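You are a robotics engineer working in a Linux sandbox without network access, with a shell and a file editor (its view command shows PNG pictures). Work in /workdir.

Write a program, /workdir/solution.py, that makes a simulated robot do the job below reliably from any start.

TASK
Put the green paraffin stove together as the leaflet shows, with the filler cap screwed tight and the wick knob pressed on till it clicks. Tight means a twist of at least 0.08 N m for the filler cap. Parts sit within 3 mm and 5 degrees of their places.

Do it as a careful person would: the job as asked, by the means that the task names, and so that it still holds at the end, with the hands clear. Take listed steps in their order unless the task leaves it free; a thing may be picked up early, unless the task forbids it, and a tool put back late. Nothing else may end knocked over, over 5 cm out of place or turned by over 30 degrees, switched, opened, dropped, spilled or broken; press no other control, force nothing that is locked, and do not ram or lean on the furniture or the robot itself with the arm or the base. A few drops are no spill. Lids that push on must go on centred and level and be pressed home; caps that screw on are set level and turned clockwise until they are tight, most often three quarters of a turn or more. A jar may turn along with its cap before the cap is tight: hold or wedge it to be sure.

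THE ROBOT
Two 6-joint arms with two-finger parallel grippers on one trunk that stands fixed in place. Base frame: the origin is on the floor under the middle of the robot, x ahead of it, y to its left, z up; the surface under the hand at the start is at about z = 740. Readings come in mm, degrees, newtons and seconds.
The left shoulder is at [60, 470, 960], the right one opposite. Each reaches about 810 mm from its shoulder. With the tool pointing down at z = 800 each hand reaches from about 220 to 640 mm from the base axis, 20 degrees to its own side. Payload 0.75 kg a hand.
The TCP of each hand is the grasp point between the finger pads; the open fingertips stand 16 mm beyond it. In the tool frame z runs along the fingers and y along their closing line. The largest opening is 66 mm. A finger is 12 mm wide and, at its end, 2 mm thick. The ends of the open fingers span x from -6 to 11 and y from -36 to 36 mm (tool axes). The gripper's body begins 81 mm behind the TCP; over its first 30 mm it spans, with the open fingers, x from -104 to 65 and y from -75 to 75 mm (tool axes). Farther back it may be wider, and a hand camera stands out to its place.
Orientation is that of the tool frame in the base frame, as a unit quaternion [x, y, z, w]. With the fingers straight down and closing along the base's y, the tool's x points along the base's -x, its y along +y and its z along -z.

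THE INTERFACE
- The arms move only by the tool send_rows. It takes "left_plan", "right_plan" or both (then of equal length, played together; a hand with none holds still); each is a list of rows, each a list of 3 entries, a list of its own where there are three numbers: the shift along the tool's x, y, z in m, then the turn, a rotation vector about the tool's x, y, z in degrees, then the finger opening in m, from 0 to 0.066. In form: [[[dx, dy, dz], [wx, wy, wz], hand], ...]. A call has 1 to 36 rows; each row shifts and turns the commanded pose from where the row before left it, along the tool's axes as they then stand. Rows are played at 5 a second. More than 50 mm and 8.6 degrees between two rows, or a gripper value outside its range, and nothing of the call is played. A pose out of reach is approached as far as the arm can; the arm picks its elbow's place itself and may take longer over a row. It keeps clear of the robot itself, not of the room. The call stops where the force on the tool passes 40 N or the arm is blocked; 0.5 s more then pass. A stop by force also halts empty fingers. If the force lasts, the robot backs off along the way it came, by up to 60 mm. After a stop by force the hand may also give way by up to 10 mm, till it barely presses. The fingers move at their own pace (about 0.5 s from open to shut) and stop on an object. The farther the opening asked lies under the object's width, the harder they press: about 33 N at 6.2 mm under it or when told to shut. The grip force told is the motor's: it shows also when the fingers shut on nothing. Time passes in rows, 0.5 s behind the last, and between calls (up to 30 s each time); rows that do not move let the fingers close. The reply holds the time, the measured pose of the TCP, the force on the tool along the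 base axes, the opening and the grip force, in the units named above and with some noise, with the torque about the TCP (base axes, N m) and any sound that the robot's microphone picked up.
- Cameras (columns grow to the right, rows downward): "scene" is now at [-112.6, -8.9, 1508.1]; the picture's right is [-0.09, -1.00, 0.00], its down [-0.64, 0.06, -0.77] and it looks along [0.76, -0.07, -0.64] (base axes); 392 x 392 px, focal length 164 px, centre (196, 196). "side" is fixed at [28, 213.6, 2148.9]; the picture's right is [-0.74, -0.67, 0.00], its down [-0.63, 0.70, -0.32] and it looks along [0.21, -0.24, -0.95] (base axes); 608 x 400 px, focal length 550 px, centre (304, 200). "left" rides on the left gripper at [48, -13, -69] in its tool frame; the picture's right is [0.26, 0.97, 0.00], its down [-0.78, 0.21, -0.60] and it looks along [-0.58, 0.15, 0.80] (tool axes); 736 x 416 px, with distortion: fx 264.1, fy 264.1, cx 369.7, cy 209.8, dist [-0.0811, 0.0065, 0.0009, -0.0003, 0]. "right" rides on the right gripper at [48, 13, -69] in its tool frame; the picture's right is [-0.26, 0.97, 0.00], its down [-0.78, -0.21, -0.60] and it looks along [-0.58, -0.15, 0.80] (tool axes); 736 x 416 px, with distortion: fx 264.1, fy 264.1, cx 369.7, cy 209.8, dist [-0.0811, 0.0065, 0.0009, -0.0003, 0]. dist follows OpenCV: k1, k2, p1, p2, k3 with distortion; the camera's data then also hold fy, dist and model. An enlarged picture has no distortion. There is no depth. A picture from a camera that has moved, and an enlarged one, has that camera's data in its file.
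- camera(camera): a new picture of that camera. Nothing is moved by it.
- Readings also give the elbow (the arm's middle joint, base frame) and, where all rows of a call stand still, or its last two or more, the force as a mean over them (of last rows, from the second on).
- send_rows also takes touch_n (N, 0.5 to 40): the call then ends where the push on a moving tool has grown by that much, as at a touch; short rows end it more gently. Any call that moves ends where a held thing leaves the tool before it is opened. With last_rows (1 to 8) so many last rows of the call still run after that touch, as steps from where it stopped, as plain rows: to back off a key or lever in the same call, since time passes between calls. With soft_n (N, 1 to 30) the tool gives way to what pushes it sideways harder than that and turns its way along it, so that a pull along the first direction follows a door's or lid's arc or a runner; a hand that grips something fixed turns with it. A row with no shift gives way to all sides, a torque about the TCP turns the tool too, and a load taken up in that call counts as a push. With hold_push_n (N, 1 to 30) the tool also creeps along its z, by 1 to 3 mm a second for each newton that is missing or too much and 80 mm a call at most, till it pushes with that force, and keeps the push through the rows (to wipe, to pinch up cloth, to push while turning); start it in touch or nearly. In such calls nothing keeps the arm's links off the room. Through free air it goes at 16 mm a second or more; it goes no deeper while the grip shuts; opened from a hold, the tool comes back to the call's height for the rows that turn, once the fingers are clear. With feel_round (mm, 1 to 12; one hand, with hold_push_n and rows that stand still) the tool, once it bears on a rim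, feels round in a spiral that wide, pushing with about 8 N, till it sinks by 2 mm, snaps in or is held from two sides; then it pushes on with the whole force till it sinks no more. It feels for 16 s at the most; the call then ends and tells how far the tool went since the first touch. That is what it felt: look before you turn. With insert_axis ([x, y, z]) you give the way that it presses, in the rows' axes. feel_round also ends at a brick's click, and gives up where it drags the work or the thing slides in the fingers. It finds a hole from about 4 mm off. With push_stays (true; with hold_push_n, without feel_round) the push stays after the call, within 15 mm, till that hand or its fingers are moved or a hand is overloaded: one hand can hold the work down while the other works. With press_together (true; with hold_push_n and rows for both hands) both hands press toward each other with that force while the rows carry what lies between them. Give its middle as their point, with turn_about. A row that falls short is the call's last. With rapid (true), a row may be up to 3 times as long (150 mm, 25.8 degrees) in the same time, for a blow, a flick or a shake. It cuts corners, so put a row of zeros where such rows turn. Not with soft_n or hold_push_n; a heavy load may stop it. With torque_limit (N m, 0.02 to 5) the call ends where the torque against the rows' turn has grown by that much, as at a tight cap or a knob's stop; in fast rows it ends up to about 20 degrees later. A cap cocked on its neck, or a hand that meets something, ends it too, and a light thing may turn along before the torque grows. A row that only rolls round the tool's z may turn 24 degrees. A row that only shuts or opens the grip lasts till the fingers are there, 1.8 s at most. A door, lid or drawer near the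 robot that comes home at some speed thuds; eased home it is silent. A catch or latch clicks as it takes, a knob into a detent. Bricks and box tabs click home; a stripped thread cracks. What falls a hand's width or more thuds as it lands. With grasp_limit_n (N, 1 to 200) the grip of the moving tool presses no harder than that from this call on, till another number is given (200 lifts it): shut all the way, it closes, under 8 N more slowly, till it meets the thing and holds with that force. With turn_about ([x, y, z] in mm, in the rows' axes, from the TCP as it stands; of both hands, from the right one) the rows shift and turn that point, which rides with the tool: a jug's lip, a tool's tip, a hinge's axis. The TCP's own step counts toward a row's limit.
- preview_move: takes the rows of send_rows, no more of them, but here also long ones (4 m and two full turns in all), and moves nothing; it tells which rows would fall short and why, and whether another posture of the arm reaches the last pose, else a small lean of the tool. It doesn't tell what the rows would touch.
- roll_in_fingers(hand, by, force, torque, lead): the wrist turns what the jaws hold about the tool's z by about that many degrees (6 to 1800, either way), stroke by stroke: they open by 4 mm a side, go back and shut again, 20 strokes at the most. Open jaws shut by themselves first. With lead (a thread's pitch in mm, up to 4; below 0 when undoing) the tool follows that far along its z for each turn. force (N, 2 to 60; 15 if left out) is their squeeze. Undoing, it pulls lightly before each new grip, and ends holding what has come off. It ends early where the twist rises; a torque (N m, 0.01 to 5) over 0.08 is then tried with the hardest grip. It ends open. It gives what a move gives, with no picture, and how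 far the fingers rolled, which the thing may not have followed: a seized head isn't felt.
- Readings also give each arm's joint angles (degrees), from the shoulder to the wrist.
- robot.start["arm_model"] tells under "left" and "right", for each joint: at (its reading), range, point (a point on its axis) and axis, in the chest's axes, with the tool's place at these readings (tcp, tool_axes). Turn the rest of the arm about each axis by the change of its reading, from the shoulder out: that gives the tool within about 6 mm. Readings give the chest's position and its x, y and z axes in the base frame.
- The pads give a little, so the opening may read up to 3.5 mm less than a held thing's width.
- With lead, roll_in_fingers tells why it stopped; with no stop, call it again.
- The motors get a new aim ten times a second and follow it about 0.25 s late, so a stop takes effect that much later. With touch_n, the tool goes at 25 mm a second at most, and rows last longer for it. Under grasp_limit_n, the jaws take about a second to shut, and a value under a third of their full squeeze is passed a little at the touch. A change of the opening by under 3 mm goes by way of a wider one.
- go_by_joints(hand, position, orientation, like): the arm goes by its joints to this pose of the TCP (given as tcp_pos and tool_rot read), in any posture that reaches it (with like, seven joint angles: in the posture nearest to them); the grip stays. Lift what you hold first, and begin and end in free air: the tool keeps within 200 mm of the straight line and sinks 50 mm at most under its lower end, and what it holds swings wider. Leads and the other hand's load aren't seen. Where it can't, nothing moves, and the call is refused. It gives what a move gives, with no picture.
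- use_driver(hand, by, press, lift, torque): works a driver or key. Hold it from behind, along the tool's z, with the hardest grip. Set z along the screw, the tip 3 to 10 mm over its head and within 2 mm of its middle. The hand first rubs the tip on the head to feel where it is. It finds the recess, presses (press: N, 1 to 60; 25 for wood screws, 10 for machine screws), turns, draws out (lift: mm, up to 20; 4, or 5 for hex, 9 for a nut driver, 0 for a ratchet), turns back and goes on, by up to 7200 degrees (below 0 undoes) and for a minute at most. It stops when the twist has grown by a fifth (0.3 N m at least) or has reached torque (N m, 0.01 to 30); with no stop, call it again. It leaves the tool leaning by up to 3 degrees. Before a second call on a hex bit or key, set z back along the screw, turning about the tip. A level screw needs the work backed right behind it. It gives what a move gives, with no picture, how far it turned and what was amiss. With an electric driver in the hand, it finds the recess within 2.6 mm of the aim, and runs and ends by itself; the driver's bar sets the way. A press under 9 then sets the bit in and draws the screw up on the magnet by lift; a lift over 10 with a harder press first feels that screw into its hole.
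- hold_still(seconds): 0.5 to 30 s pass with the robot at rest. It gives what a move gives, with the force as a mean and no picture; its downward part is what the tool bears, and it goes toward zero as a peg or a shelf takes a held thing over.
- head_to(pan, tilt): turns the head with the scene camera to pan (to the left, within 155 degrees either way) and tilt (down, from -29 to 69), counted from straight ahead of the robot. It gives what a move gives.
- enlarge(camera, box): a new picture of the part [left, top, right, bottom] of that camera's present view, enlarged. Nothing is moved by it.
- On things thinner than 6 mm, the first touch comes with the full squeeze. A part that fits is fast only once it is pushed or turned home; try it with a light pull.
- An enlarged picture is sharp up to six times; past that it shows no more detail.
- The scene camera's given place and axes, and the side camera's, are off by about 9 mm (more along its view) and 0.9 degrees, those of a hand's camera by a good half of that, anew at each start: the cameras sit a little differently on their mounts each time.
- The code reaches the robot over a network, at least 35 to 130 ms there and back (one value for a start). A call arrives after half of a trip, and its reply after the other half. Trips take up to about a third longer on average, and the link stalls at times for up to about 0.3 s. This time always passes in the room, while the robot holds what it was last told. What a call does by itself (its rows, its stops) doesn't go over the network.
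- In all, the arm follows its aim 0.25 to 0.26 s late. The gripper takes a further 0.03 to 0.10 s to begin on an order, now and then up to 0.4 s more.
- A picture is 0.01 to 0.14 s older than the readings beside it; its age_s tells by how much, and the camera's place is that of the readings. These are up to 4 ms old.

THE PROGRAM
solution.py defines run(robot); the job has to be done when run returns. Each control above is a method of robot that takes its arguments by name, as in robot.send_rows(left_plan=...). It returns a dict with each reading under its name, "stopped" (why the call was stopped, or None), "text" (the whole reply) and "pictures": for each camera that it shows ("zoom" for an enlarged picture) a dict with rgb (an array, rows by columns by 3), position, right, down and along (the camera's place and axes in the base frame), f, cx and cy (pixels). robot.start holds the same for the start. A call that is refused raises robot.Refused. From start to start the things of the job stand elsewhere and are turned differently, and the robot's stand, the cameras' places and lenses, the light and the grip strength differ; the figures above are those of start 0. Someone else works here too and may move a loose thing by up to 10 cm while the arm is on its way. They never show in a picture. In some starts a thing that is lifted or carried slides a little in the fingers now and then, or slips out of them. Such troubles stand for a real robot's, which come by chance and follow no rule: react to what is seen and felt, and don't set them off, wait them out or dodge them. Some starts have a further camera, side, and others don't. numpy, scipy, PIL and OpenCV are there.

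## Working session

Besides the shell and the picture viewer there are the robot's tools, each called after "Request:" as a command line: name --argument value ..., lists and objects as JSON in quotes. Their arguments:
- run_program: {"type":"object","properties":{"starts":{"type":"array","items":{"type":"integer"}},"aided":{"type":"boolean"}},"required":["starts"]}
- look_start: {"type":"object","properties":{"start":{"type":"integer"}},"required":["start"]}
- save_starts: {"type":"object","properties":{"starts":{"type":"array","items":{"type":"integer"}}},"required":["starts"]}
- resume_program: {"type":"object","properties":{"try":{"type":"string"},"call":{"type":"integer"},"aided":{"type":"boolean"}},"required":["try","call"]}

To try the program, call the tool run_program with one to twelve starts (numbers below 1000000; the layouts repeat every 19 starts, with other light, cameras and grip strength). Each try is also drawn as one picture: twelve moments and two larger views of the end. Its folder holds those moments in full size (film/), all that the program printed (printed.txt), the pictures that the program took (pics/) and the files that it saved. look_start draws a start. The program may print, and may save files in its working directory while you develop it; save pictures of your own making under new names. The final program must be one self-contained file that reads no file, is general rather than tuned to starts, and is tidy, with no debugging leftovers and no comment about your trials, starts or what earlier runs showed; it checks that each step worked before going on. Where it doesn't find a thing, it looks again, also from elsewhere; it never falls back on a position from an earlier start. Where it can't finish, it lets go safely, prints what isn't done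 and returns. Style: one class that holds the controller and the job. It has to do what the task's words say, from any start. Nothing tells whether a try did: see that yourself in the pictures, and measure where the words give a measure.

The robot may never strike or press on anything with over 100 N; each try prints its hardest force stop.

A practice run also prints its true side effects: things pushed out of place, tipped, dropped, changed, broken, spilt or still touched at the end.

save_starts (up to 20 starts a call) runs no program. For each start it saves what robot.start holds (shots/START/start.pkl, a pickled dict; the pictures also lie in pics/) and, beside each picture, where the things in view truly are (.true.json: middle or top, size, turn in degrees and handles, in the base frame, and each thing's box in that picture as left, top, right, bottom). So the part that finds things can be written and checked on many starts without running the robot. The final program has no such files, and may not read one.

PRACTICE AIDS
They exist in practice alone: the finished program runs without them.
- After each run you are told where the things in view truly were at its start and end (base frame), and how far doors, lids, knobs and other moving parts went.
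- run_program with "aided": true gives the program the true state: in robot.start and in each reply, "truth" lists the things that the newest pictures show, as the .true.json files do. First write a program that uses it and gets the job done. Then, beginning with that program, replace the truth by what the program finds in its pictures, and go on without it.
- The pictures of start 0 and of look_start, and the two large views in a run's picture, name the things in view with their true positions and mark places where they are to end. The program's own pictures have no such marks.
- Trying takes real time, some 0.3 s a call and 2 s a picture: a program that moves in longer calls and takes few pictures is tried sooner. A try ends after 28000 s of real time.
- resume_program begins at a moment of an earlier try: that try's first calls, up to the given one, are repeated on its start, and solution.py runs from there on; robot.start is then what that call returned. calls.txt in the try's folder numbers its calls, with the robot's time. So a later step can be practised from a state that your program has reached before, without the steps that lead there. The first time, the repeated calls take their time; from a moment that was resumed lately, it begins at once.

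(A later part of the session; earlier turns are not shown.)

```bash
cd /workdir; cat src/20_arm.py
```

```text
class StoveAssembler:
    def __init__(self, robot):
        self.robot = robot
        self.reply = robot.start
        self.random = np.random.default_rng(0)
        self.arms = [self.make_arm("left", -1), self.make_arm("right", 1)]
        self.tank, self.holders = None, []
        self.active = None
        self.parts = [Record(kind=kind, pose=None, last=None, seated=False, relays=0) for kind in
                      (CAP, KNOB, NARROW, WIDE, SPREADER, SHIELD, POST, POST, POST, SUPPORT)]

    # ------------------------------------------------------------------ kinematics

    def make_arm(self, name, side):
        start = self.robot.start
        model = start["arm_model"][name]
        tool = pose(np.array(model["tool_axes"]).T, start[name + "_tcp_pos"])
        tool[:3, :3] = from_rotvec(to_rotvec(tool[:3, :3] @ TOOL_DOWN)) @ TOOL_DOWN
        mount = inverse(tool) @ self.given_pose(start["pictures"][name])
        arm = Record(name=name, side=side, opening=FULL_OPENING, lens=start["pictures"][name],
                     shoulder=np.array(SHOULDER) * [1, -side, 1], given_mount=mount, mount=mount,
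                     offsets=np.zeros(6), base=np.eye(4), slack=np.full(6, 0.5), held=None, grip=None)
        arm.command = self.joints(arm)
        return arm

    @staticmethod
    def given_pose(picture):
        u, _, vt = np.linalg.svd(np.array([picture[k] for k in ("right", "down", "along")]).T)
        return pose(u @ vt, picture["position"])

    @staticmethod
    def forward(arm, q):
        """Tool pose of the ideal arm."""
        R = turn(2, arm.side * q[0]) @ turn(1, q[1])
        elbow = arm.shoulder + R @ UPPER_ARM
        R = R @ turn(1, q[2] - 90)
        wrist = elbow + R[:, 0] * FOREARM
        R = R @ turn(0, arm.side * q[3]) @ turn(1, q[4]) @ turn(0, arm.side * q[5])
        return pose(R @ TOOL_AXES, wrist + R[:, 0] * WRIST)

    @staticmethod
    def backward(arm, T):
        """Joint angles of the ideal arm, elbow up; None beyond its reach."""
        w = T[:3, 3] - WRIST * T[:3, 2] - arm.shoulder
        span, upper = np.linalg.norm(w), np.linalg.norm(UPPER_ARM)
        if not 50 < span < upper + FOREARM:
            return None
        crook = np.arctan2(UPPER_ARM[0], UPPER_ARM[2])
        at_shoulder = np.arccos((upper ** 2 + span ** 2 - FOREARM ** 2) / (2 * upper * span))
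        at_elbow = np.arccos((upper ** 2 + FOREARM ** 2 - span ** 2) / (2 * upper * FOREARM))
        q = np.degrees([np.arctan2(w[1], w[0]),
                        np.arctan2(np.hypot(w[0], w[1]), w[2]) - at_shoulder - crook,
                        np.pi - at_elbow + crook])
        M = (turn(2, q[0]) @ turn(1, q[1] + q[2] - 90)).T @ T[:3, :3] @ TOOL_AXES.T
        wrist = np.degrees([np.arctan2(M[1, 0], -M[2, 0]), np.arccos(np.clip(M[0, 0], -1, 1)),
                            np.arctan2(M[0, 1], M[0, 2])])
        return np.r_[q, wrist] * [arm.side, 1, 1, arm.side, 1, arm.side]

    def joints(self, arm):
        """The joint readings, refined by the finer reading of the tool's pose."""
        q = np.delete(np.array(self.reply[arm.name + "_joint angles"], float), 2)
        R = self.forward(arm, q)[:3, :3]
        R = R @ from_rotvec(to_rotvec(R.T @ from_quaternion(self.reply[arm.name + "_tool_rot"])) / 2)
        fine = self.backward(arm, pose(R, self.reply[arm.name + "_tcp_pos"]))
        return fine if fine is not None and np.abs(fine - q).max() < 2 else q

    def tool(self, arm, q=None):
        """Where the tool truly is at these joint readings."""
        return arm.base @ self.forward(arm, (self.joints(arm) if q is None else q) + arm.offsets)

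    def solve(self, arm, T, margin=0.0):
        """Joint readings that truly put the tool at T; None if out of the usable range."""
        q = self.backward(arm, inverse(arm.base) @ T)
        if q is None:
            return None
        q = q - arm.offsets
        return q if np.all(q > JOINT_LOW + margin) and np.all(q < JOINT_HIGH - margin) else None

    # ---------------------------------------------------------------------- motion

    def play(self, arm, commands, rest=1, **options):
        """Sends the arm through these joint commands."""
        poses = [self.forward(arm, q) for q in [arm.command] + list(commands)]
        steps = []
        for A, B in zip(poses, poses[1:]):
            d = difference(A, B).round(7)
            count = int(max(np.linalg.norm(d[:3]) / 48, np.linalg.norm(d[3:]) / (8.4 if d[:5].any() else 23))) + 1
            steps += [(from_rotvec(d[3:] * k / count).T @ d[:3] / count, d[3:] / count)
                      for k in range(count)]
        steps += [(np.zeros(3), np.zeros(3))] * rest
        rows = [[(shift / 1000).tolist(), w.tolist(), arm.opening / 1000] for shift, w in steps]
        for first in range(0, len(rows), 36):
            self.reply = self.robot.send_rows(**{arm.name + "_plan": rows[first:first + 36]}, **options)
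            if self.reply["stopped"]:
                reason = self.reply["stopped"]
                self.anchor(arm)
                raise Trouble("the %s arm was stopped: %s" % (arm.name, reason))
        if len(commands):
            arm.command = commands[-1]

    def lags(self, arm, q):
        """How far each joint rests from its command after turning forward, and the width of
        the slack that friction gives it; arm.slack runs from 0 there to 1 after turning back."""
        T = self.forward(arm, q)
        lever = np.linalg.norm((T[:3, 3] - 0.4 * WRIST * T[:3, 2] - arm.shoulder)[:2])
        return (np.array([-0.08, (lever - 430) / 400, 0.2, -0.17, -0.27, -0.17]),
                np.array([0.2, 1.05 + lever / 370, 0.42, 0.34, 0.54, 0.34]))

    def follow(self, arm, path, rest=1):
        """Moves along a path of joint readings, leading each joint through its slack."""
        last = self.joints(arm)
        forward, width = self.lags(arm, last)
        drift, commands = last - arm.command - forward - arm.slack * width, []
        for q in path:
            arm.slack = arm.slack + np.clip(np.abs(q - last) / 0.2, 0, 1) * ((q < last) - arm.slack)
            forward, width = self.lags(arm, q)
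            drift, last = 0.85 * drift, q
            commands.append(q - forward - arm.slack * width - drift)
        self.play(arm, commands, rest)

    def sweep(self, arm, corners, pace=30.0):
        """Path that runs straight in joint space from corner to corner."""
        path = []
        for a, b in zip(corners, corners[1:]):
            d = difference(self.forward(arm, a), self.forward(arm, b))
            count = int(max(np.linalg.norm(d[:3]), 4.5 * np.linalg.norm(d[3:]),
                            4.5 * np.abs(b - a).max()) / pace) + 1
            path += [a + (b - a) * k / count for k in range(1, count + 1)]
        return path

    def line(self, arm, A, B, pace=15.0):
        """Path on which the tool goes straight from A to B; None if it leaves the reach."""
        w, shift = to_rotvec(B[:3, :3] @ A[:3, :3].T), B[:3, 3] - A[:3, 3]
        count = int(max(np.linalg.norm(shift), 3 * np.linalg.norm(w)) / pace) + 1
        path = [self.solve(arm, pose(from_rotvec(w * s) @ A[:3, :3], A[:3, 3] + shift * s), -5)
                for s in np.arange(1, count + 1) / count]
        return None if any(q is None for q in path) else path

    def anchor(self, arm):
        """Makes the robot's commanded pose known again, by commanding it outright."""
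        forward, width = self.lags(arm, self.joints(arm))
        arm.command, arm.slack = self.joints(arm) - forward - width / 2, np.full(6, 0.5)
        T = self.forward(arm, arm.command)
        w = to_rotvec(T[:3, :3] @ TOOL_DOWN)
        half = np.radians(np.linalg.norm(w)) / 2
        (x, y, z), s = unit(w) * np.sin(half), np.cos(half)
        self.reply = self.robot.go_by_joints(
            hand=arm.name, position=T[:3, 3].tolist(), orientation=[-z, s, x, -y],
            like=np.insert(arm.command, 2, 0.0).tolist())

    def set_fingers(self, arm, opening, **options):
        """Opens or shuts the fingers; returns the width that they came to."""
        arm.opening = float(np.clip(opening, 0, FULL_OPENING))
        self.play(arm, [], rest=3, **options)
        return self.reply[arm.name + "_gripper_width"]

    def reach(self, arm, T):
        goal = self.solve(arm, T, -6)
        if goal is None:
            raise Trouble("a pose is out of the %s arm's reach" % arm.name)
        return goal

    def jacobian(self, arm, q, point):
        """Shift of a point of the tool, and the tool's turn, for a degree of each joint."""
        T, columns = self.tool(arm, q), []
        for step in 0.01 * np.eye(6):
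            B = self.tool(arm, q + step)
            columns.append(np.r_[apply(B, point) - apply(T, point), to_rotvec(B[:3, :3] @ T[:3, :3].T)])
        return np.array(columns).T / 0.01

    def turn_joints(self, arm, change, rows=1):
        """Turns the joints by so much from where they are, taking up their slack first."""
        width = self.lags(arm, self.joints(arm))[1]
        take_up = np.clip(np.abs(change) / 0.08, 0, 1) * (arm.slack - (change < 0))
        start, arm.slack = arm.command + 0.9 * take_up * width, arm.slack - take_up
        self.play(arm, [start + change * (k + 1) / rows for k in range(rows)], rest=0)

    def step_to(self, arm, T, point=PAD, pace=4.0):
        """One step that brings a point of the tool to where it is at T.  The roll joints, which
        move by jerks, and the heavy ones, if they had to reverse, are spared small corrections."""
        q = self.joints(arm)
        wanted = self.reach(arm, T) - q
        reverses = np.abs(arm.slack - (wanted < 0)) > 0.5
        free = np.abs(wanted) >= np.where(reverses, [0, 0.45, 0.3, 0.5, 0, 0.6], [0, 0, 0, 0.5, 0, 0.6])
        J = self.jacobian(arm, q, point) * np.c_[[1, 1, 0.5, 0.7, 0.7, 0.3]]
        change = np.zeros(6)
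        change[free] = np.linalg.lstsq(J[:, free], J @ wanted, rcond=None)[0]
        self.turn_joints(arm, change, int(np.linalg.norm(J[:3] @ change / [1, 1, 0.5]) / pace) + 1)
        stuck = (np.abs(change) > 0.06) & ((self.joints(arm) - q) * change < 0.25 * change ** 2)
        arm.slack = arm.slack + stuck * np.sign(change) * [0.1, 0.08, 0.1, 0.1, 0.1, 0.1]

    def miss(self, arm, T, point=PAD):
        """How far a point of the tool is beside, and above, where it would be at T."""
        error = apply(self.tool(arm), point) - apply(T, point)
        return np.hypot(*error[:2]), error[2]

    def settle(self, arm, T, point=PAD, within=0.7, heights=(-1.0, 1.0)):
        """Steps on until a point of the tool is within so much of where it would be at T."""
        for _ in range(8):
            beside, above = self.miss(arm, T, point)
            if beside < within and heights[0] < above < heights[1]:
                break
            self.step_to(arm, lifted(T, np.clip(above - 0.5, 0.6 * heights[0], 0.5 * heights[1])), point)

    def glide(self, arm, T, stride=12.0, point=PAD):
        """Goes straight to T in short steps, each correcting the one before."""
        A = self.tool(arm)
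        w, shift = to_rotvec(T[:3, :3] @ A[:3, :3].T), T[:3, 3] - A[:3, 3]
        count = int(max(np.linalg.norm(shift), 2 * np.linalg.norm(w)) / stride) + 1
        for s in np.arange(1, count + 1) / count:
            self.step_to(arm, pose(from_rotvec(w * s) @ A[:3, :3], A[:3, 3] + shift * s), point, stride / 2.5)
```

```bash
cd /workdir; cat src/30_see.py src/40_cal.py
```

```text
    # -------------------------------------------------------------------- pictures

    def snap(self, arm, points=None):
        """Picture of the hand camera, enlarged on these points or showing all it can."""
        height, width = arm.lens["rgb"].shape[:2]
        low, high = np.zeros(2), np.array([width, height], float)
        if points is not None:
            c = apply(inverse(self.tool(arm) @ arm.mount), points)
            x = np.clip(c[:, :2] / np.maximum(c[:, 2:], 5), -1.6, 1.6)
            r2 = (x ** 2).sum(1, keepdims=True)
            k1, k2 = arm.lens.get("dist", (0, 0))[:2]
            u = x * (1 + k1 * r2 + k2 * r2 ** 2) * arm.lens["f"] + [arm.lens["cx"], arm.lens["cy"]]
            u = np.clip(u, low, high)
            half = high / 2 * np.clip((np.ptp(u, axis=0) / high).max(), 1 / 5, 1)
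            middle = np.clip((u.min(0) + u.max(0)) / 2, half, high - half)
            low, high = middle - half, middle + half
        shot = self.robot.enlarge(camera=arm.name, box=[int(round(v)) for v in np.r_[low, high]])
        view = self.prepare(shot["pictures"]["zoom"])
        view.arm, view.opening = arm, self.reply[arm.name + "_gripper_width"]
        view.q = self.backward(arm, view.pose @ inverse(arm.given_mount))
        if view.q is None:
            view.q = self.joints(arm)
        view.tool = self.tool(arm, view.q)
        view.pose = view.tool @ arm.mount
        return view

    def prepare(self, picture):
        image = cv2.GaussianBlur(np.asarray(picture["rgb"], np.float32), (0, 0), 0.8)
        green = (image[..., 1] - image[..., 0]) / (image.sum(2) + 40)
        return Record(image=image, green=green, f=picture["f"], pose=self.given_pose(picture),
                      centre=np.array([picture["cx"], picture["cy"]]) - 0.5,
                      size=np.array(image.shape[1::-1]), arm=None, clear=None)

    @staticmethod
    def pixels(view, points, T=None):
        """Where points (given in frame T) show in a view."""
        c = apply(inverse(view.pose) if T is None else inverse(view.pose) @ T, points)
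        return c[..., :2] / np.maximum(c[..., 2:], 1.0) * view.f + view.centre

    @staticmethod
    def inside(view, u, margin=3):
        return np.all((u > margin) & (u < view.size - 1 - margin), axis=-1)

    @staticmethod
    def sample(image, u):
        u = np.asarray(u, np.float32)
        flat = u.reshape(-1, u.shape[-2], 2)
        values = cv2.remap(image, flat, None, cv2.INTER_LINEAR, borderMode=cv2.BORDER_REPLICATE)
        return values.reshape(u.shape[:-1] + image.shape[2:])

    # ---------------------------------------------------------- outlines and fitting

    @staticmethod
    def behind_tubes(points, eye, tubes):
        """Which points these tubes hide from the eye (all in the tubes' frame)."""
        hidden = np.zeros(len(points), bool)
        ray = eye - points
        rise = np.where(np.abs(ray[:, 2]) < 1e-6, 1e-6, ray[:, 2])
        flat = np.maximum((ray[:, :2] ** 2).sum(1), 1e-9)
        for t in tubes:
            ends = np.sort([(t.low + 0.05 - points[:, 2]) / rise, (t.high - 0.05 - points[:, 2]) / rise], 0)
            first, last = np.maximum(ends[0], 0), np.minimum(ends[1], 1)
            start = points[:, :2] - t.at[:2]
            nearest = np.clip(-(start * ray[:, :2]).sum(1) / flat, first, last)
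            r = [np.linalg.norm(start + s[:, None] * ray[:, :2], axis=1) for s in (nearest, first, last)]
            hidden |= (first < last) & (r[0] < t.radius - 0.1) & (np.maximum(r[1], r[2]) > t.bore + 0.1)
        return hidden

    @staticmethod
    def behind_fingers(view, points):
        """Which points (base frame) the view's own fingers hide."""
        hidden = np.zeros(len(points), bool)
        if view.arm is None:
            return hidden
        to_tool = inverse(view.tool)
        for side in (-1, 1):
            fold = lambda p: apply(to_tool, p) * [1, side, 1] - [0, view.opening / 2, 0]
            here, there = (fold(p) @ FINGER_FACES[:, :3].T - FINGER_FACES[:, 3]
                           for p in (points, view.pose[:3, 3]))
            cross = here / np.where(np.abs(here - there) < 1e-9, 1e-9, here - there)
            enter = np.where((here > 0) & (there <= 0), cross, 0).max(1)
            leave = np.where((here <= 0) & (there > 0), cross, 1).min(1)
            hidden |= (enter < leave) & ~((here > 0) & (there > 0)).any(1)
        return hidden

    def outline(self, shape, T, view, screens=()):
        """Points and directions, in its own frame, of the edges that a shape at T shows."""
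        eye = apply(inverse(T), view.pose[:3, 3])
        points, along = [], []
        for t in shape.tubes:
            for code, r, z in (("t", t.radius, t.high), ("i", t.bore, t.high), ("b", t.radius, t.low)):
                if code in t.edges:
                    e = ring(int(14 + 7 * np.sqrt(r)))
                    points.append(t.at + r * e + UP * z)
                    along.append(np.cross(UP, e))
            to_eye = (eye - t.at)[:2]
            if "s" in t.edges and np.linalg.norm(to_eye) > 1.2 * t.radius:
                spread = np.degrees(np.arccos(t.radius / np.linalg.norm(to_eye)))
                count = int(3 + (t.high - t.low) / 3.5)
                heights = t.low + (t.high - t.low) * (np.arange(count) + 0.5) / count
                for angle in (-spread, spread):
                    foot = t.at + t.radius * turn(2, angle) @ unit(np.r_[to_eye, 0])
                    points.append(foot + np.outer(heights, UP))
                    along.append(np.tile(UP, (count, 1)))
        for a, b in shape.lines:
            count = int(4 + np.linalg.norm(b - a) / 2.5)
            points.append(a + np.outer((np.arange(count) + 0.5) / count, b - a))
            along.append(np.tile(unit(b - a), (count, 1)))
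        points, along = np.concatenate(points), np.concatenate(along)
        world = apply(T, points)
        seen = self.inside(view, self.pixels(view, world)) & ~self.behind_tubes(points, eye, shape.tubes)
        if shape.tubes:
            seen &= ~self.behind_fingers(view, world)
        for other, S in screens:
            seen &= ~self.behind_tubes(apply(inverse(S), world), apply(inverse(S), view.pose[:3, 3]), other.tubes)
        return points[seen], along[seen]

    def normals(self, view, points, along, T):
        u = self.pixels(view, points, T)
        tangent = unit(self.pixels(view, points + 0.1 * along, T) - u)
        return u, np.c_[tangent[:, 1], -tangent[:, 0]]

    def find_edges(self, view, u, normal, reach):
        """Offsets and strengths of the four clearest edges on each normal."""
        s = np.arange(-int(2 * reach) - 3, int(2 * reach) + 4) / 2
        tangent = np.c_[-normal[:, 1], normal[:, 0]]
        left, middle, right = (self.sample(view.image, (u + o * tangent)[:, None] + s[:, None] * normal[:, None])
                               for o in (-1.5, 0, 1.5))
        mean = (left + middle + right) / 3
        across = np.linalg.norm(mean[:, 4:] - mean[:, :-4], axis=2)
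        sideways = np.linalg.norm(right - left, axis=2)[:, 3:-3] / 1.5
        a, b, c = across[:, :-2], across[:, 1:-1], across[:, 2:]
        strength = np.where((b >= a) & (b > c), np.maximum(b - 1.2 * sideways - 2, 0), 0)
        offset = s[3:-3] + 0.25 * (a - c) / np.minimum(a - 2 * b + c, -1e-6)
        best = np.argsort(-strength, axis=1)[:, :4]
        return np.take_along_axis(offset, best, 1), np.take_along_axis(strength, best, 1)

    def refine(self, shape, T, view, prior, spread, reaches, screens=()):
        """Pulls a shape's pose onto the edges in a view; spread is the doubt about the prior.
        The support is the share of the outline that ends up on an edge."""
        stiffness, pivot = np.diag(1 / np.square(spread)), pose(p=shape.pivot)
        fit = Record(pose=T, support=0.0, count=0, information=np.zeros((6, 6)))
        for reach in reaches:
            points, along = self.outline(shape, fit.pose, view, screens)
            if len(points) < 8:
                break
            u, normal = self.normals(view, points, along, fit.pose)
            scale = view.f / np.linalg.norm(apply(fit.pose, points) - view.pose[:3, 3], axis=1)
            window, noise = np.maximum(reach * scale, 1.8), 0.45 + 0.1 * scale
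            offset, strength = self.find_edges(view, u, normal, window.max())
            clarity = strength / (strength + 12)
            J = np.stack([((self.pixels(view, points - shape.pivot, fit.pose @ pivot @ nudge(e)) - u)
                           * normal).sum(1) / 0.01 for e in 0.01 * np.eye(6)], 1)
            strayed, d = difference(prior @ pivot, fit.pose @ pivot), np.zeros(6)
            for share in (0.6, 0.45, 0.3, 0.25, 0.2):
                miss = offset - (J @ d)[:, None]
                weight = clarity / (1 + (miss / np.maximum(share * window, noise)[:, None]) ** 2) ** 2
                pick = weight.argmax(1)[:, None]
                weight, found = (np.take_along_axis(v, pick, 1)[:, 0] for v in (weight, offset))
                weighted = J.T * (weight / (2 * noise) ** 2)
                fit.information = weighted @ J
                d = np.linalg.solve(fit.information + stiffness, weighted @ found - stiffness @ strayed)
            fit.pose = fit.pose @ pivot @ nudge(d) @ inverse(pivot)
            on_edge = (np.abs(offset - (J @ d)[:, None]) < 1.5 * noise[:, None]) * np.minimum(2.5 * clarity, 1)
            fit.support, fit.count = on_edge.max(1).mean(), len(J)
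        return fit

    # ----------------------------------------------------------------- calibration

    def ortho(self, view, image, height, corner, shape, step):
        """A picture laid onto a level plane, and the mask of what it covers."""
        x, y = np.meshgrid(*(corner[k] + step * np.arange(shape[k]) for k in (0, 1)), indexing="ij")
        points = np.dstack([x, y, np.full(x.shape, height)])
        u = self.pixels(view, points)
        return self.sample(image, u), self.inside(view, u), points

    def spot_tank(self, view, floor, around, reach):
        """Rough place of the tank, a green disc with a bare middle, and how well it matches."""
        step, half = 4.0, 31
        size = int(reach / step) + half
        corner = np.array(around[:2]) - step * size
        green, covered, _ = self.ortho(view, view.green, floor + 62, corner, (2 * size + 1,) * 2, step)
        r = step * np.hypot(*np.mgrid[-half:half + 1, -half:half + 1])
        zones = [(r < 46, -0.4), ((r > 60) & (r < 98), 0.5), ((r > 110) & (r < 122), -0.1)]
        template = sum(weight * zone / zone.sum() for zone, weight in zones).astype(np.float32)
        greenness = (np.clip((green - 0.015) / 0.02, -1, 1) * covered).astype(np.float32)
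        score = cv2.matchTemplate(greenness, template, cv2.TM_CCORR)
        peak = np.unravel_index(score.argmax(), score.shape)
        return np.r_[corner + step * (np.array(peak) + half), floor], score.max()

    def find_tank(self):
        """Finds the tank roughly with the head camera, turning the head if need be."""
        floor = 740.0 + BOARD_THICKNESS
        for pan, tilt in ((5, 52), (35, 50), (-30, 50), (0, 35)):
            self.reply = self.robot.head_to(pan=pan, tilt=tilt)
            size = self.robot.start["pictures"]["scene"]["rgb"].shape[0]
            shot = self.robot.enlarge(camera="scene", box=[size // 4] * 2 + [3 * size // 4] * 2)
            place, score = self.spot_tank(self.prepare(shot["pictures"]["zoom"]), floor, (480, 0), 520)
            if score > 0.55:
                self.tank = pose(p=place)
                return
        raise Trouble("the tank isn't to be seen")

    def aim(self, arm, target, R, distance):
        """Tool pose of orientation R whose camera sees the target between the fingertips."""
        sight = R @ arm.mount[:3, :3] @ unit(np.array([0.05, -0.27, 1]) * [-arm.side, 1, 1])
        return pose(R, target - distance * sight - R @ arm.mount[:3, 3]), sight

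    def calibration_postures(self, arm, count):
        """Postures, as unlike each other as may be, that look at the tank from safely above."""
        target, columns, found = apply(self.tank, [0, 0, 65]), self.ground(), []
        for _ in range(6000):
            heading, lean, roll = self.random.uniform([-180, 0, -180], [180, 50, 180])
            R = turn(2, heading) @ turn(1, lean) @ turn(2, roll) @ TOOL_DOWN
            distance = self.random.uniform(190, 420)
            T, sight = self.aim(arm, target, R, distance)
            q = self.solve(arm, T, 6)
            if q is not None and sight[2] < -0.55 and self.clearance(arm, T, columns) > 35:
                found.append((distance, q))
        if len(found) < count:
            raise Trouble("the %s hand can't get a look at the tank" % arm.name)
        found = np.array([q for _, q in sorted(found, key=lambda f: f[0])[:max(len(found) // 2, count)]])
        scaled = found * [1.5, 1, 0.7, 1, 0.8, 0.3]
        chosen = [np.abs(found[:, 3:6:2]).sum(1).argmin()]
        while len(chosen) < count:
            chosen.append(np.linalg.norm(scaled[:, None] - scaled[chosen], axis=2).min(1).argmax())
        return sorted(found[chosen], key=lambda q: q[5])

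    def sight_tank(self, arm, doubt):
        """Fits the tank in a new picture, however far off the arm's model still is."""
        edge = apply(self.tank, np.r_[ring(12) * (108 + doubt) + UP * 50, ring(12) * 85 + UP * 90])
        view = self.snap(arm, edge)
        place, score = self.spot_tank(view, self.tank[2, 3], self.tank[:3, 3], 90)
        start, fits = pose(self.tank[:3, :3], place), []
        for yaw in (0, -7, 7, -14, 14) + tuple(range(20, 345, 8)):
            T = start @ pose(turn(2, yaw))
            fits.append(self.refine(TANK_SHAPE, T, view, T, [20, 20, 20, 6, 6, 6],
                                    (9, 7, 5, 4, 3, 2, 1.5, 1, 0.6, 0.5)))
            if fits[-1].support > 0.75 or score < 0.3:
                break
        return view, max(fits, key=lambda fit: fit.support)

    def sight_fingers(self, arm):
        """Ties the camera to the fingers, by their edges in its picture."""
        view = self.snap(arm, apply(self.tool(arm), block((-12, 16), (-48, 48), (-15, 20))))
        shape = finger_shape(view.opening)
        fit = self.refine(shape, view.tool, view, view.tool, [2.5, 2.5, 2, 0.7, 0.7, 2.5],
                          (4, 3, 2, 1.2, 0.7, 0.4, 0.3))
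        if fit.support > 0.6:
            self.add_sighting(view, fit, shape)

    def calibrate(self):
        """Finds the joints' true zeros, the cameras' true mounts and the tank's pose."""
        self.sightings, self.rough_tank, self.model = [], self.tank, np.zeros(40)
        for arm in self.arms:
            good = 0
            for q in self.calibration_postures(arm, 11):
                self.travel(arm, q)
                view, fit = self.sight_tank(arm, 45 if good < 3 else 12)
                if fit.support > 0.62 and fit.count > 200:
                    good += 1
                    self.add_sighting(view, fit, TANK_SHAPE)
                    if good in (5, 7):
                        self.sight_fingers(arm)
            if good < 5:
                raise Trouble("the %s hand camera can't make out the tank" % arm.name)

    def add_sighting(self, view, fit, shape):
        pivot = pose(p=shape.pivot)
        doubt = np.linalg.inv(fit.information + 1e-4 * np.eye(6)) + np.diag(np.square([0.25] * 3 + [0.08] * 3))
        self.sightings.append(Record(arm=view.arm, q=view.q, shape=shape, pivot=pivot,
                                     seen=inverse(view.pose) @ fit.pose @ pivot,
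                                     whiten=np.linalg.inv(np.linalg.cholesky(doubt))))
        self.adjust()

    def set_model(self, x):
        self.tank = self.rough_tank @ pose(turn(2, x[3]), x[:3])
        for arm, v in zip(self.arms, x[4:].reshape(2, 18)):
            arm.offsets, arm.mount = v[:6], arm.given_mount @ nudge(v[6:12])
            arm.base = pose(p=arm.shoulder) @ nudge(v[12:]) @ pose(p=-arm.shoulder)

    def misfits(self, x):
        self.set_model(x)
        return np.array([s.whiten @ difference(
            (self.tool(s.arm, s.q) if s.shape is TANK_SHAPE else np.eye(4)) @ s.arm.mount @ s.seen,
            (self.tank if s.shape is TANK_SHAPE else np.eye(4)) @ s.pivot) for s in self.sightings])

    def adjust(self):
        """Robust least squares of the model over all sightings."""
        per_arm = [1.5, 1.0, 1.2, 3, 2.5, 3] + [4, 4, 6, 1.2, 1.2, 1.2] + [1.5, 1.5, 1.5, 0.15, 0.15, 0.1]
        stiffness = np.diag(1 / np.square([40, 40, 10, 8] + 2 * per_arm))
        x = self.model
        for step in range(5):
            r = self.misfits(x)
            if step in (0, 2):
                J = np.stack([(self.misfits(x + e) - r).ravel() / 0.01 for e in 0.01 * np.eye(40)], 1)
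            weight = np.repeat(1 / (1 + (r ** 2).sum(1) / 16) if step > 1 else np.ones(len(r)), 6)
            x = x - np.linalg.solve((J.T * weight) @ J + stiffness, (J.T * weight) @ r.ravel() + stiffness @ x)
        self.model = x
        self.set_model(x)
```

```bash
cd /workdir; cat src/50_plan.py src/60_find.py src/62_locate.py
```

```text
    # ---------------------------------------------------------------- keeping clear

    def things(self, without=None):
        """The shapes and poses of the tank and of all parts found."""
        things = [(TANK_SHAPE, self.tank)] if without is not TANK_SHAPE else []
        return things + [(part.kind.shape, self.place_of(part)) for part in self.parts
                         if part.pose is not None and part is not without]

    def place_of(self, part):
        for arm in self.arms:
            if arm.held is part:
                return self.tool(arm) @ arm.grip
        return part.pose

    def obstacles(self, without=None):
        """All that stands on the board, the tank's chocks and the posts' holders included."""
        return self.columns(self.things(without) + [(CHOCKS, self.tank)] + [(HOLDER, T) for T in self.holders])

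    @staticmethod
    def columns(things):
        """Shapes as upright columns: x, y, radius, bore and top of each."""
        columns = []
        for shape, T in things:
            slant = np.hypot(T[0, 2], T[1, 2])
            for t in shape.tubes:
                count = int(slant * (t.high - t.low) / 8)
                for height in np.linspace(t.high, t.low, count + 1):
                    x, y, z = apply(T, t.at + UP * height)
                    columns.append((x, y, t.radius, t.bore * (count == 0), z + slant * t.radius))
        return np.array(columns)

    def ground(self, without=None):
        """The obstacles; while a part is missing, all ground counts as being as high as a post."""
        if all(part.pose is not None for part in self.parts):
            return self.obstacles(without)
        return np.r_[self.obstacles(without), [[*self.tank[:2, 3], 520, 0, self.tank[2, 3] + 115]]]

    def room(self, points, columns):
        """The least distance from these points to the columns or to the leaflet."""
        r = np.hypot(points[:, :1] - columns[:, 0], points[:, 1:2] - columns[:, 1])
        beside = np.maximum(r - columns[:, 2], np.where(columns[:, 3] > 0, columns[:, 3] - r, -99))
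        above = points[:, 2:] - columns[:, 4]
        distance = np.where((beside > 0) & (above > 0), np.hypot(beside, above), np.maximum(beside, above))
        x, y, z = apply(inverse(self.tank), points).T
        return min(distance.min(), np.max([215 + 0.33 * z - x, np.abs(y) - 290, z - 265], axis=0).min())

    @staticmethod
    def finger_points(opening):
        return FINGER_POINTS + np.outer(np.repeat([-1, 1], len(FINGER_POINTS) // 2), [0, opening / 2, 0])

    @staticmethod
    def hull(kind):
        """Points around a part, in its own frame."""
        return np.concatenate([t.at + t.radius * ring(int(3 + t.radius / 2.5)) + UP * z
                               for t in kind.shape.tubes[:4] for z in (t.low, t.high)])

    def clearance(self, arm, T, columns):
        """Room around the hand, and around what it holds, at this tool pose."""
        points = [self.finger_points(arm.opening if arm.held is None else arm.held.kind.width), BODY_POINTS]
        if arm.held is not None:
            points.append(apply(arm.grip, self.hull(arm.held.kind)))
        points = apply(T, np.concatenate(points))
        return min(self.room(points, columns), points[:, 2].min() - self.tank[2, 3])

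    def raised(self, arm, q, height):
        """Path that lifts the tool without turning it, drawing in where the reach ends."""
        T, path = self.tool(arm, q), []
        inward = unit((arm.shoulder - T[:3, 3] + WRIST * T[:3, 2]) * [1, 1, 0])
        for rise in np.linspace(0, height, int(height / 16) + 2)[1:] if height > 1 else []:
            for _ in range(25):
                q = self.solve(arm, lifted(T, rise), -5)
                if q is not None:
                    path.append(q)
                    break
                T = pose(p=3 * inward) @ T
        return path

    def travel(self, arm, goal):
        """Goes to a posture through free air, over whatever stands in the way."""
        self.make_way(arm)
        columns, ends = self.ground(arm.held), [self.joints(arm), goal]
        tools = [self.tool(arm, q) for q in ends]
        tight = [self.clearance(arm, T, columns) for T in tools]
        heights = [T[2, 3] for T in tools]
        best = (-np.inf, None)
        for level in min(heights) + np.array([0, 25, 50, 80, 110, 140, 175, 210, 250, 300]):
            up, down = ([q] + self.raised(arm, q, level - h) for q, h in zip(ends, heights))
            across = self.sweep(arm, [up[-1], down[-1]], 30 if arm.held is None else 22)
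            spare = np.inf
            for q in up[2::2] + across + down[2::2]:
                T = self.tool(arm, q)
                moved = [np.linalg.norm((T - E)[:2, 3]) + 60 * np.abs(T - E)[:3, :3].max() for E in tools]
                wanted = min([TRAVEL_ROOM] + [c - 2 + 0.3 * d for c, d in zip(tight, moved)])
                spare = min(spare, self.clearance(arm, T, columns) - wanted)
            if spare > best[0]:
                best = (spare, up[1:] + up[-1:] + across + down[::-1])
            if spare >= 0:
                break
        if best[0] < -TRAVEL_ROOM / 2:
            raise Trouble("there is no free way for the %s hand" % arm.name)
        self.follow(arm, best[1])

    def make_way(self, arm):
        """Parks the other arm before this one moves."""
        other = self.arms[arm is self.arms[0]]
        if self.active is other:
            self.travel(other, PARKED)
        self.active = arm

    # ------------------------------------------------------------- choosing a grasp

    @staticmethod
    def grasp(hold, heading, lean):
        """Tool pose in a part's frame, leaning towards the heading, the camera on its low side."""
        return pose(turn(2, heading)) @ pose(turn(1, -lean) @ TOOL_DOWN, hold) @ pose(p=-PAD)

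    @staticmethod
    def headings(kind, hold):
        if kind is SUPPORT:
            return np.array([60, 180, 300]) + (0 if hold[0] > 0 else 180)
        return np.arange(0, 360, 12)

    def strain(self, arm, kind, T, rise, columns, leeway=0.0):
        """How awkward a tool pose is to work at, and to leave straight upward; inf if impossible."""
        postures = [self.solve(arm, T, -leeway)]
        if postures[0] is None:
            return np.inf
        postures.append(self.solve(arm, lifted(T, rise), -2 - leeway))
        if postures[1] is None:
            return np.inf
        body = apply(T, BODY_POINTS)
        fingers = apply(T, self.finger_points(kind.width + min(kind.gap, NARROW_GAP)))
        room = min(self.room(fingers, columns), self.room(body, columns) - 4, body[:, 2].min() - self.tank[2, 3] - 4)
        room += leeway
        if room < 2:
            return np.inf
        q = np.array(postures)
        slack = np.minimum(q - JOINT_LOW, JOINT_HIGH - q).min()
        return 60 / min(room, 20) + 1.2 * max(8 - slack, 0) + abs(q[0, 3]) / 12 + abs(q[0, 5]) / 60

    def options(self, part, place, rise):
        """For each arm, hold and lean, the best heading to handle the part at this place."""
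        kind, columns, found = part.kind, self.obstacles(part), {}
        for arm in self.arms:
            for hold in kind.holds:
                for lean in range(kind.leans[0], kind.leans[1] + 1, 5):
                    cost, heading = min((self.strain(arm, kind, place @ self.grasp(hold, h, lean), rise, columns), h)
                                        for h in self.headings(kind, hold))
                    if cost < np.inf:
                        found[arm.name, hold, lean] = Record(arm=arm, hold=hold, lean=lean, heading=heading,
                                                             cost=cost + lean / 10 + (lean / 30) ** 4)
        return found

    @staticmethod
    def pair(picks, puts):
        """The cheapest way to pick up and put down with one grasp, and what it costs."""
        costs = {key: pick.cost + puts[key].cost for key, pick in picks.items() if key in puts}
        key = min(costs, key=costs.get, default=None)
        return (np.inf, None) if key is None else (costs[key], picks[key])

    def free_spots(self, part):
        """Places on the board, between the two arms, where a part may stand for a while."""
        columns, spots = self.obstacles(part), []
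        outline = self.hull(part.kind) * [1, 1, 0]
        inset = min(part.kind.rim[0], 45) + 8
        for x in np.arange(BOARD[0][0] + inset, BOARD[0][1] - inset, 12):
            for y in np.arange(BOARD[1][0] + inset, BOARD[1][1] - inset, 12):
                place = self.tank @ pose(p=(x, y, 0))
                far = max(np.linalg.norm((place[:3, 3] - arm.shoulder)[:2]) for arm in self.arms)
                room = self.room(apply(place, outline), columns) if far < 760 else 0
                if room > 10:
                    spots.append((far - 2.5 * min(room, 40), place))
        chosen = []
        for _, place in sorted(spots, key=lambda spot: spot[0]):
            if len(chosen) < 5 and all(np.linalg.norm((place - other)[:2, 3]) > 45 for other in chosen):
                chosen.append(place)
        return chosen

    def plan(self, part, seat):
        """The grasp for the next move of a part, and the spot to relay it by, if it needs one."""
        picks = self.options(part, part.pose, self.way_out(part, part.pose))
        puts = self.options(part, seat, self.way_out(part, seat))
        if part.kind is CAP:
            least = min((put.lean for put in puts.values()), default=0)
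            puts = {key: put for key, put in puts.items() if put.lean == least}
        best, spot = self.pair(picks, puts), None
        if best[0] > RELAY_COST + 12:
            for place in self.free_spots(part):
                there = self.options(part, place, 25)
                first, second = self.pair(picks, there), self.pair(there, puts)
                cost = max(first[0], second[0]) + RELAY_COST * (1 + part.relays)
                if cost < best[0]:
                    best, spot = (cost, first[1]), place
        return Record(part=part, cost=best[0], way=best[1], spot=spot)

    def way_out(self, part, place):
        """How far a part at this place must rise straight up to be free of what is around it."""
        columns = self.obstacles(part)
        off_axis = np.hypot(*(columns[:, :2] - place[:2, 3]).T)
        near = (off_axis < part.kind.rim[0] + 4) | (off_axis < columns[:, 2] + part.kind.rim[0] + 2) & (columns[:, 3] == 0)
        return np.r_[columns[near, 4] - place[2, 3], 0].max() + 14

    # ------------------------------------------------------------ finding the parts

    def look_at(self, target, size, earlier=(), without=None):
        """Takes a free hand to where it sees the target, from a side unlike the earlier views'."""
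        columns, choices = self.ground(), []
        for arm in (arm for arm in self.arms if arm.held is None):
            toward = np.degrees(np.arctan2(*(target - arm.shoulder)[1::-1]))
            for roll in (0, -35, 35, -70, 70, -110, 110):
                for lean in range(-30, 31, 10):
                    R = turn(2, toward + roll) @ turn(1, -lean) @ TOOL_DOWN
                    for distance in 110 + 1.6 * size + np.array([0, 35, 70, 120, 180]):
                        T, sight = self.aim(arm, target, R, distance)
                        q = self.solve(arm, T, 3)
                        if q is None:
                            continue
                        alike = sum(max(0, 1 - angle_between(sight, target - view.pose[:3, 3]) / 45)
                                    for view in earlier)
                        choices.append((abs(angle_between(sight, -UP) - 15) / 20 + distance / 120 + 5 * alike
                                        + abs(roll) / 200 + 0.8 * (arm is not self.active), arm, T, q))
        for _, arm, T, q in sorted(choices, key=lambda choice: choice[0]):
            eye = (T @ arm.mount)[:3, 3]
            hidden = any(self.behind_tubes(apply(inverse(S), [target]), apply(inverse(S), eye), shape.tubes)[0]
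                         for shape, S in self.things(without)) if without is not None else False
            if not hidden and self.clearance(arm, T, columns) > TRAVEL_ROOM:
                self.travel(arm, q)
                if arm.opening < FULL_OPENING:
                    self.set_fingers(arm, FULL_OPENING)
                return arm
        raise Trouble("no hand can get a look at a place")

    def view_field(self, target, earlier):
        """A picture of the ground around a target, from a side not yet used for it."""
        arm = self.look_at(target, 105, [view for view in earlier if np.allclose(view.target, target, atol=30)])
        view = self.snap(arm, target + block((-105, 105), (-105, 105), (-25, 55)))
        view.target = target
        return view

    def measure(self, part, view, guess, spread, reach=3.0):
        """Fits a part near a guessed pose; a poor fit is tried again a wall's thickness aside."""
        reaches = [r for r in (9, 6, 4, 3, 2, 1.3, 0.8, 0.5, 0.35) if r <= reach]
        shape, screens = part.kind.shape, self.things(part)
        fit = self.refine(shape, guess, view, guess, spread, reaches, screens)
        if 0.22 < fit.support < 0.65:
            fit = max([fit] + [self.refine(shape, fit.pose @ pose(p=shift), view, guess, spread, reaches[-4:], screens)
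                               for shift in 1.9 * ring(5)], key=lambda fit: fit.support)
        return fit

    def close_up(self, arm, part, margin=6):
        points = self.hull(part.kind)
        return self.snap(arm, apply(self.place_of(part), points + margin * unit(points - part.kind.shape.pivot)))

    def clear_view(self, view):
        """Mask of the pixels that the view's own fingers leave free."""
        if view.clear is None:
            u = np.dstack(np.meshgrid(*(np.arange(2, n, 4) for n in view.size)))
            rays = np.dstack([(u - view.centre) / view.f, np.ones(u.shape[:2])])
            hidden = self.behind_fingers(view, apply(view.pose, 300 * rays.reshape(-1, 3)))
            hidden = cv2.dilate(hidden.reshape(u.shape[:2]).astype(np.float32), np.ones((3, 3)))
            view.clear = 1 - cv2.resize(hidden, tuple(int(n) for n in view.size))
        return view.clear

    def rim_match(self, view, radius, height, corner, shape, step):
        """For each place on a level plane: how well a circle there follows the picture's edges,
        and the share of that circle that the picture shows."""
        image, covered, points = self.ortho(view, view.image, height, corner, shape, step)
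        covered = covered * self.sample(self.clear_view(view), self.pixels(view, points))
        slope = cv2.Sobel(image, -1, 0, 1) + 1j * cv2.Sobel(image, -1, 1, 0)
        grain = (slope ** 2).sum(2) / ((np.abs(slope) ** 2).sum(2) + (30 * step) ** 2) * covered
        half = int(radius / step) + 3
        x, y = step * np.mgrid[-half:half + 1, -half:half + 1]
        band = np.exp(-np.square((np.hypot(x, y) - radius) / step))
        circle = band / band.sum() * np.exp(2j * np.arctan2(y, x))
        blend = lambda a, b: cv2.filter2D(np.float32(a), -1, np.float32(b), borderType=cv2.BORDER_CONSTANT)
        match = blend(grain.real, circle.real) + blend(grain.imag, circle.imag)
        return cv2.dilate(match, np.ones((3, 3))), blend(covered, np.abs(circle))

    def candidates(self, part, views, floor, middle, reach):
        """The likeliest free places, on a level floor around the middle, for a part to stand."""
        radius, height = part.kind.rim
        step = 1.0 if radius < 20 else 1.5
        corner = middle[:2] - reach - radius
        shape = tuple((2 * (reach + radius) / step).astype(int))
        total, weight = np.zeros(shape), np.full(shape, 0.35)
        for view in views:
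            match, shown = self.rim_match(view, radius, floor + height, corner, shape, step)
            x, y = np.meshgrid(*(corner[k] + step * np.arange(shape[k]) - view.pose[k, 3] for k in (0, 1)),
                               indexing="ij")
            steep = 1 / (1 + (x ** 2 + y ** 2) / (view.pose[2, 3] - floor - height) ** 2) ** 2
            total, weight = total + steep * match, weight + steep * shown
        score = cv2.GaussianBlur(total / weight, (0, 0), 0.7)
        peaks = np.argwhere((score == cv2.dilate(score, np.ones((9, 9)))) & (score > 0.12))
        columns, places = self.columns(self.things(part)), []
        for peak in sorted(peaks, key=lambda peak: -score[tuple(peak)]):
            place = np.r_[corner + step * peak, floor]
            if self.room(place + np.r_[radius * ring(12), [UP]] - 10 * UP, columns) > -4 and len(places) < 10:
                places.append((score[tuple(peak)], place))
        return places

    def confirm(self, part, views, T):
        """Fits a part near T in each view that shows it; the support is that of all of them."""
        fits = [self.measure(part, view, T, [2.5, 2.5, 0.6, 0.3, 0.3, 4], 3) for view in views]
        agreed = sum(fit.support * fit.count for fit in fits) / (sum(fit.count for fit in fits) + 10)
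        return Record(pose=max(fits, key=lambda fit: fit.support ** 2 * fit.count).pose, support=agreed)

    def turn_of_holes(self, views, place):
        """The turn of the pot support at which its three holes show the wood beneath."""
        total = np.zeros(360)
        for view in views:
            u = self.pixels(view, place + SOCKET_CIRCLE * ring(360) + UP)
            warmth = self.sample(view.image, u[None])[0] @ [1, 0, -1]
            spot = warmth - np.maximum(np.roll(warmth, 7), np.roll(warmth, -7))
            total += np.maximum(spot, 0) * self.inside(view, u)
        return (total + np.roll(total, 1) + np.roll(total, -1)).reshape(3, 120).sum(0).argmax()

    def locate(self, part, views):
        """Gives a part the pose at which the views show it standing, if they do."""
        middle, reach = apply(self.tank, [20, 0, 0]), np.array([200.0, 400.0])
        best = 0.87
        for match, place in self.candidates(part, views, self.tank[2, 3], middle, reach):
            if match + 0.8 > best:
                yaw = self.turn_of_holes(views, place) if part.kind is SUPPORT else 0
                fit = self.confirm(part, views, pose(turn(2, yaw), place))
                if fit.support > 0.44 and match + fit.support > best:
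                    best, part.pose = match + fit.support, fit.pose

    def find_parts(self):
        """Looks for the missing parts: around their last places, then all over the board."""
        fields = [apply(self.tank, field) for field in FIELDS]
        views = []
        for attempt in range(5):
            missing = sorted((part for part in self.parts if part.pose is None), key=lambda part: -part.kind.rim[0])
            if not missing:
                return
            near = [part.last for part in missing if part.last is not None and attempt < 2]
            for target in near or (fields[::-1] if self.active is self.arms[0] else fields):
                views.append(self.view_field(target, views))
            for part in missing:
                self.locate(part, views)
                if part.kind is POST and part.pose is not None and part.last is None:
                    self.holders.append(part.pose)
        missing = [part.kind.name for part in self.parts if part.pose is None]
        if missing:
            raise Trouble("not to be found: " + ", ".join(missing))

    def lose(self, part):
        """Notes that a part isn't where it was thought to be."""
        part.last = np.r_[self.place_of(part)[:2, 3], self.tank[2, 3] + 25]
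        part.pose = None
```

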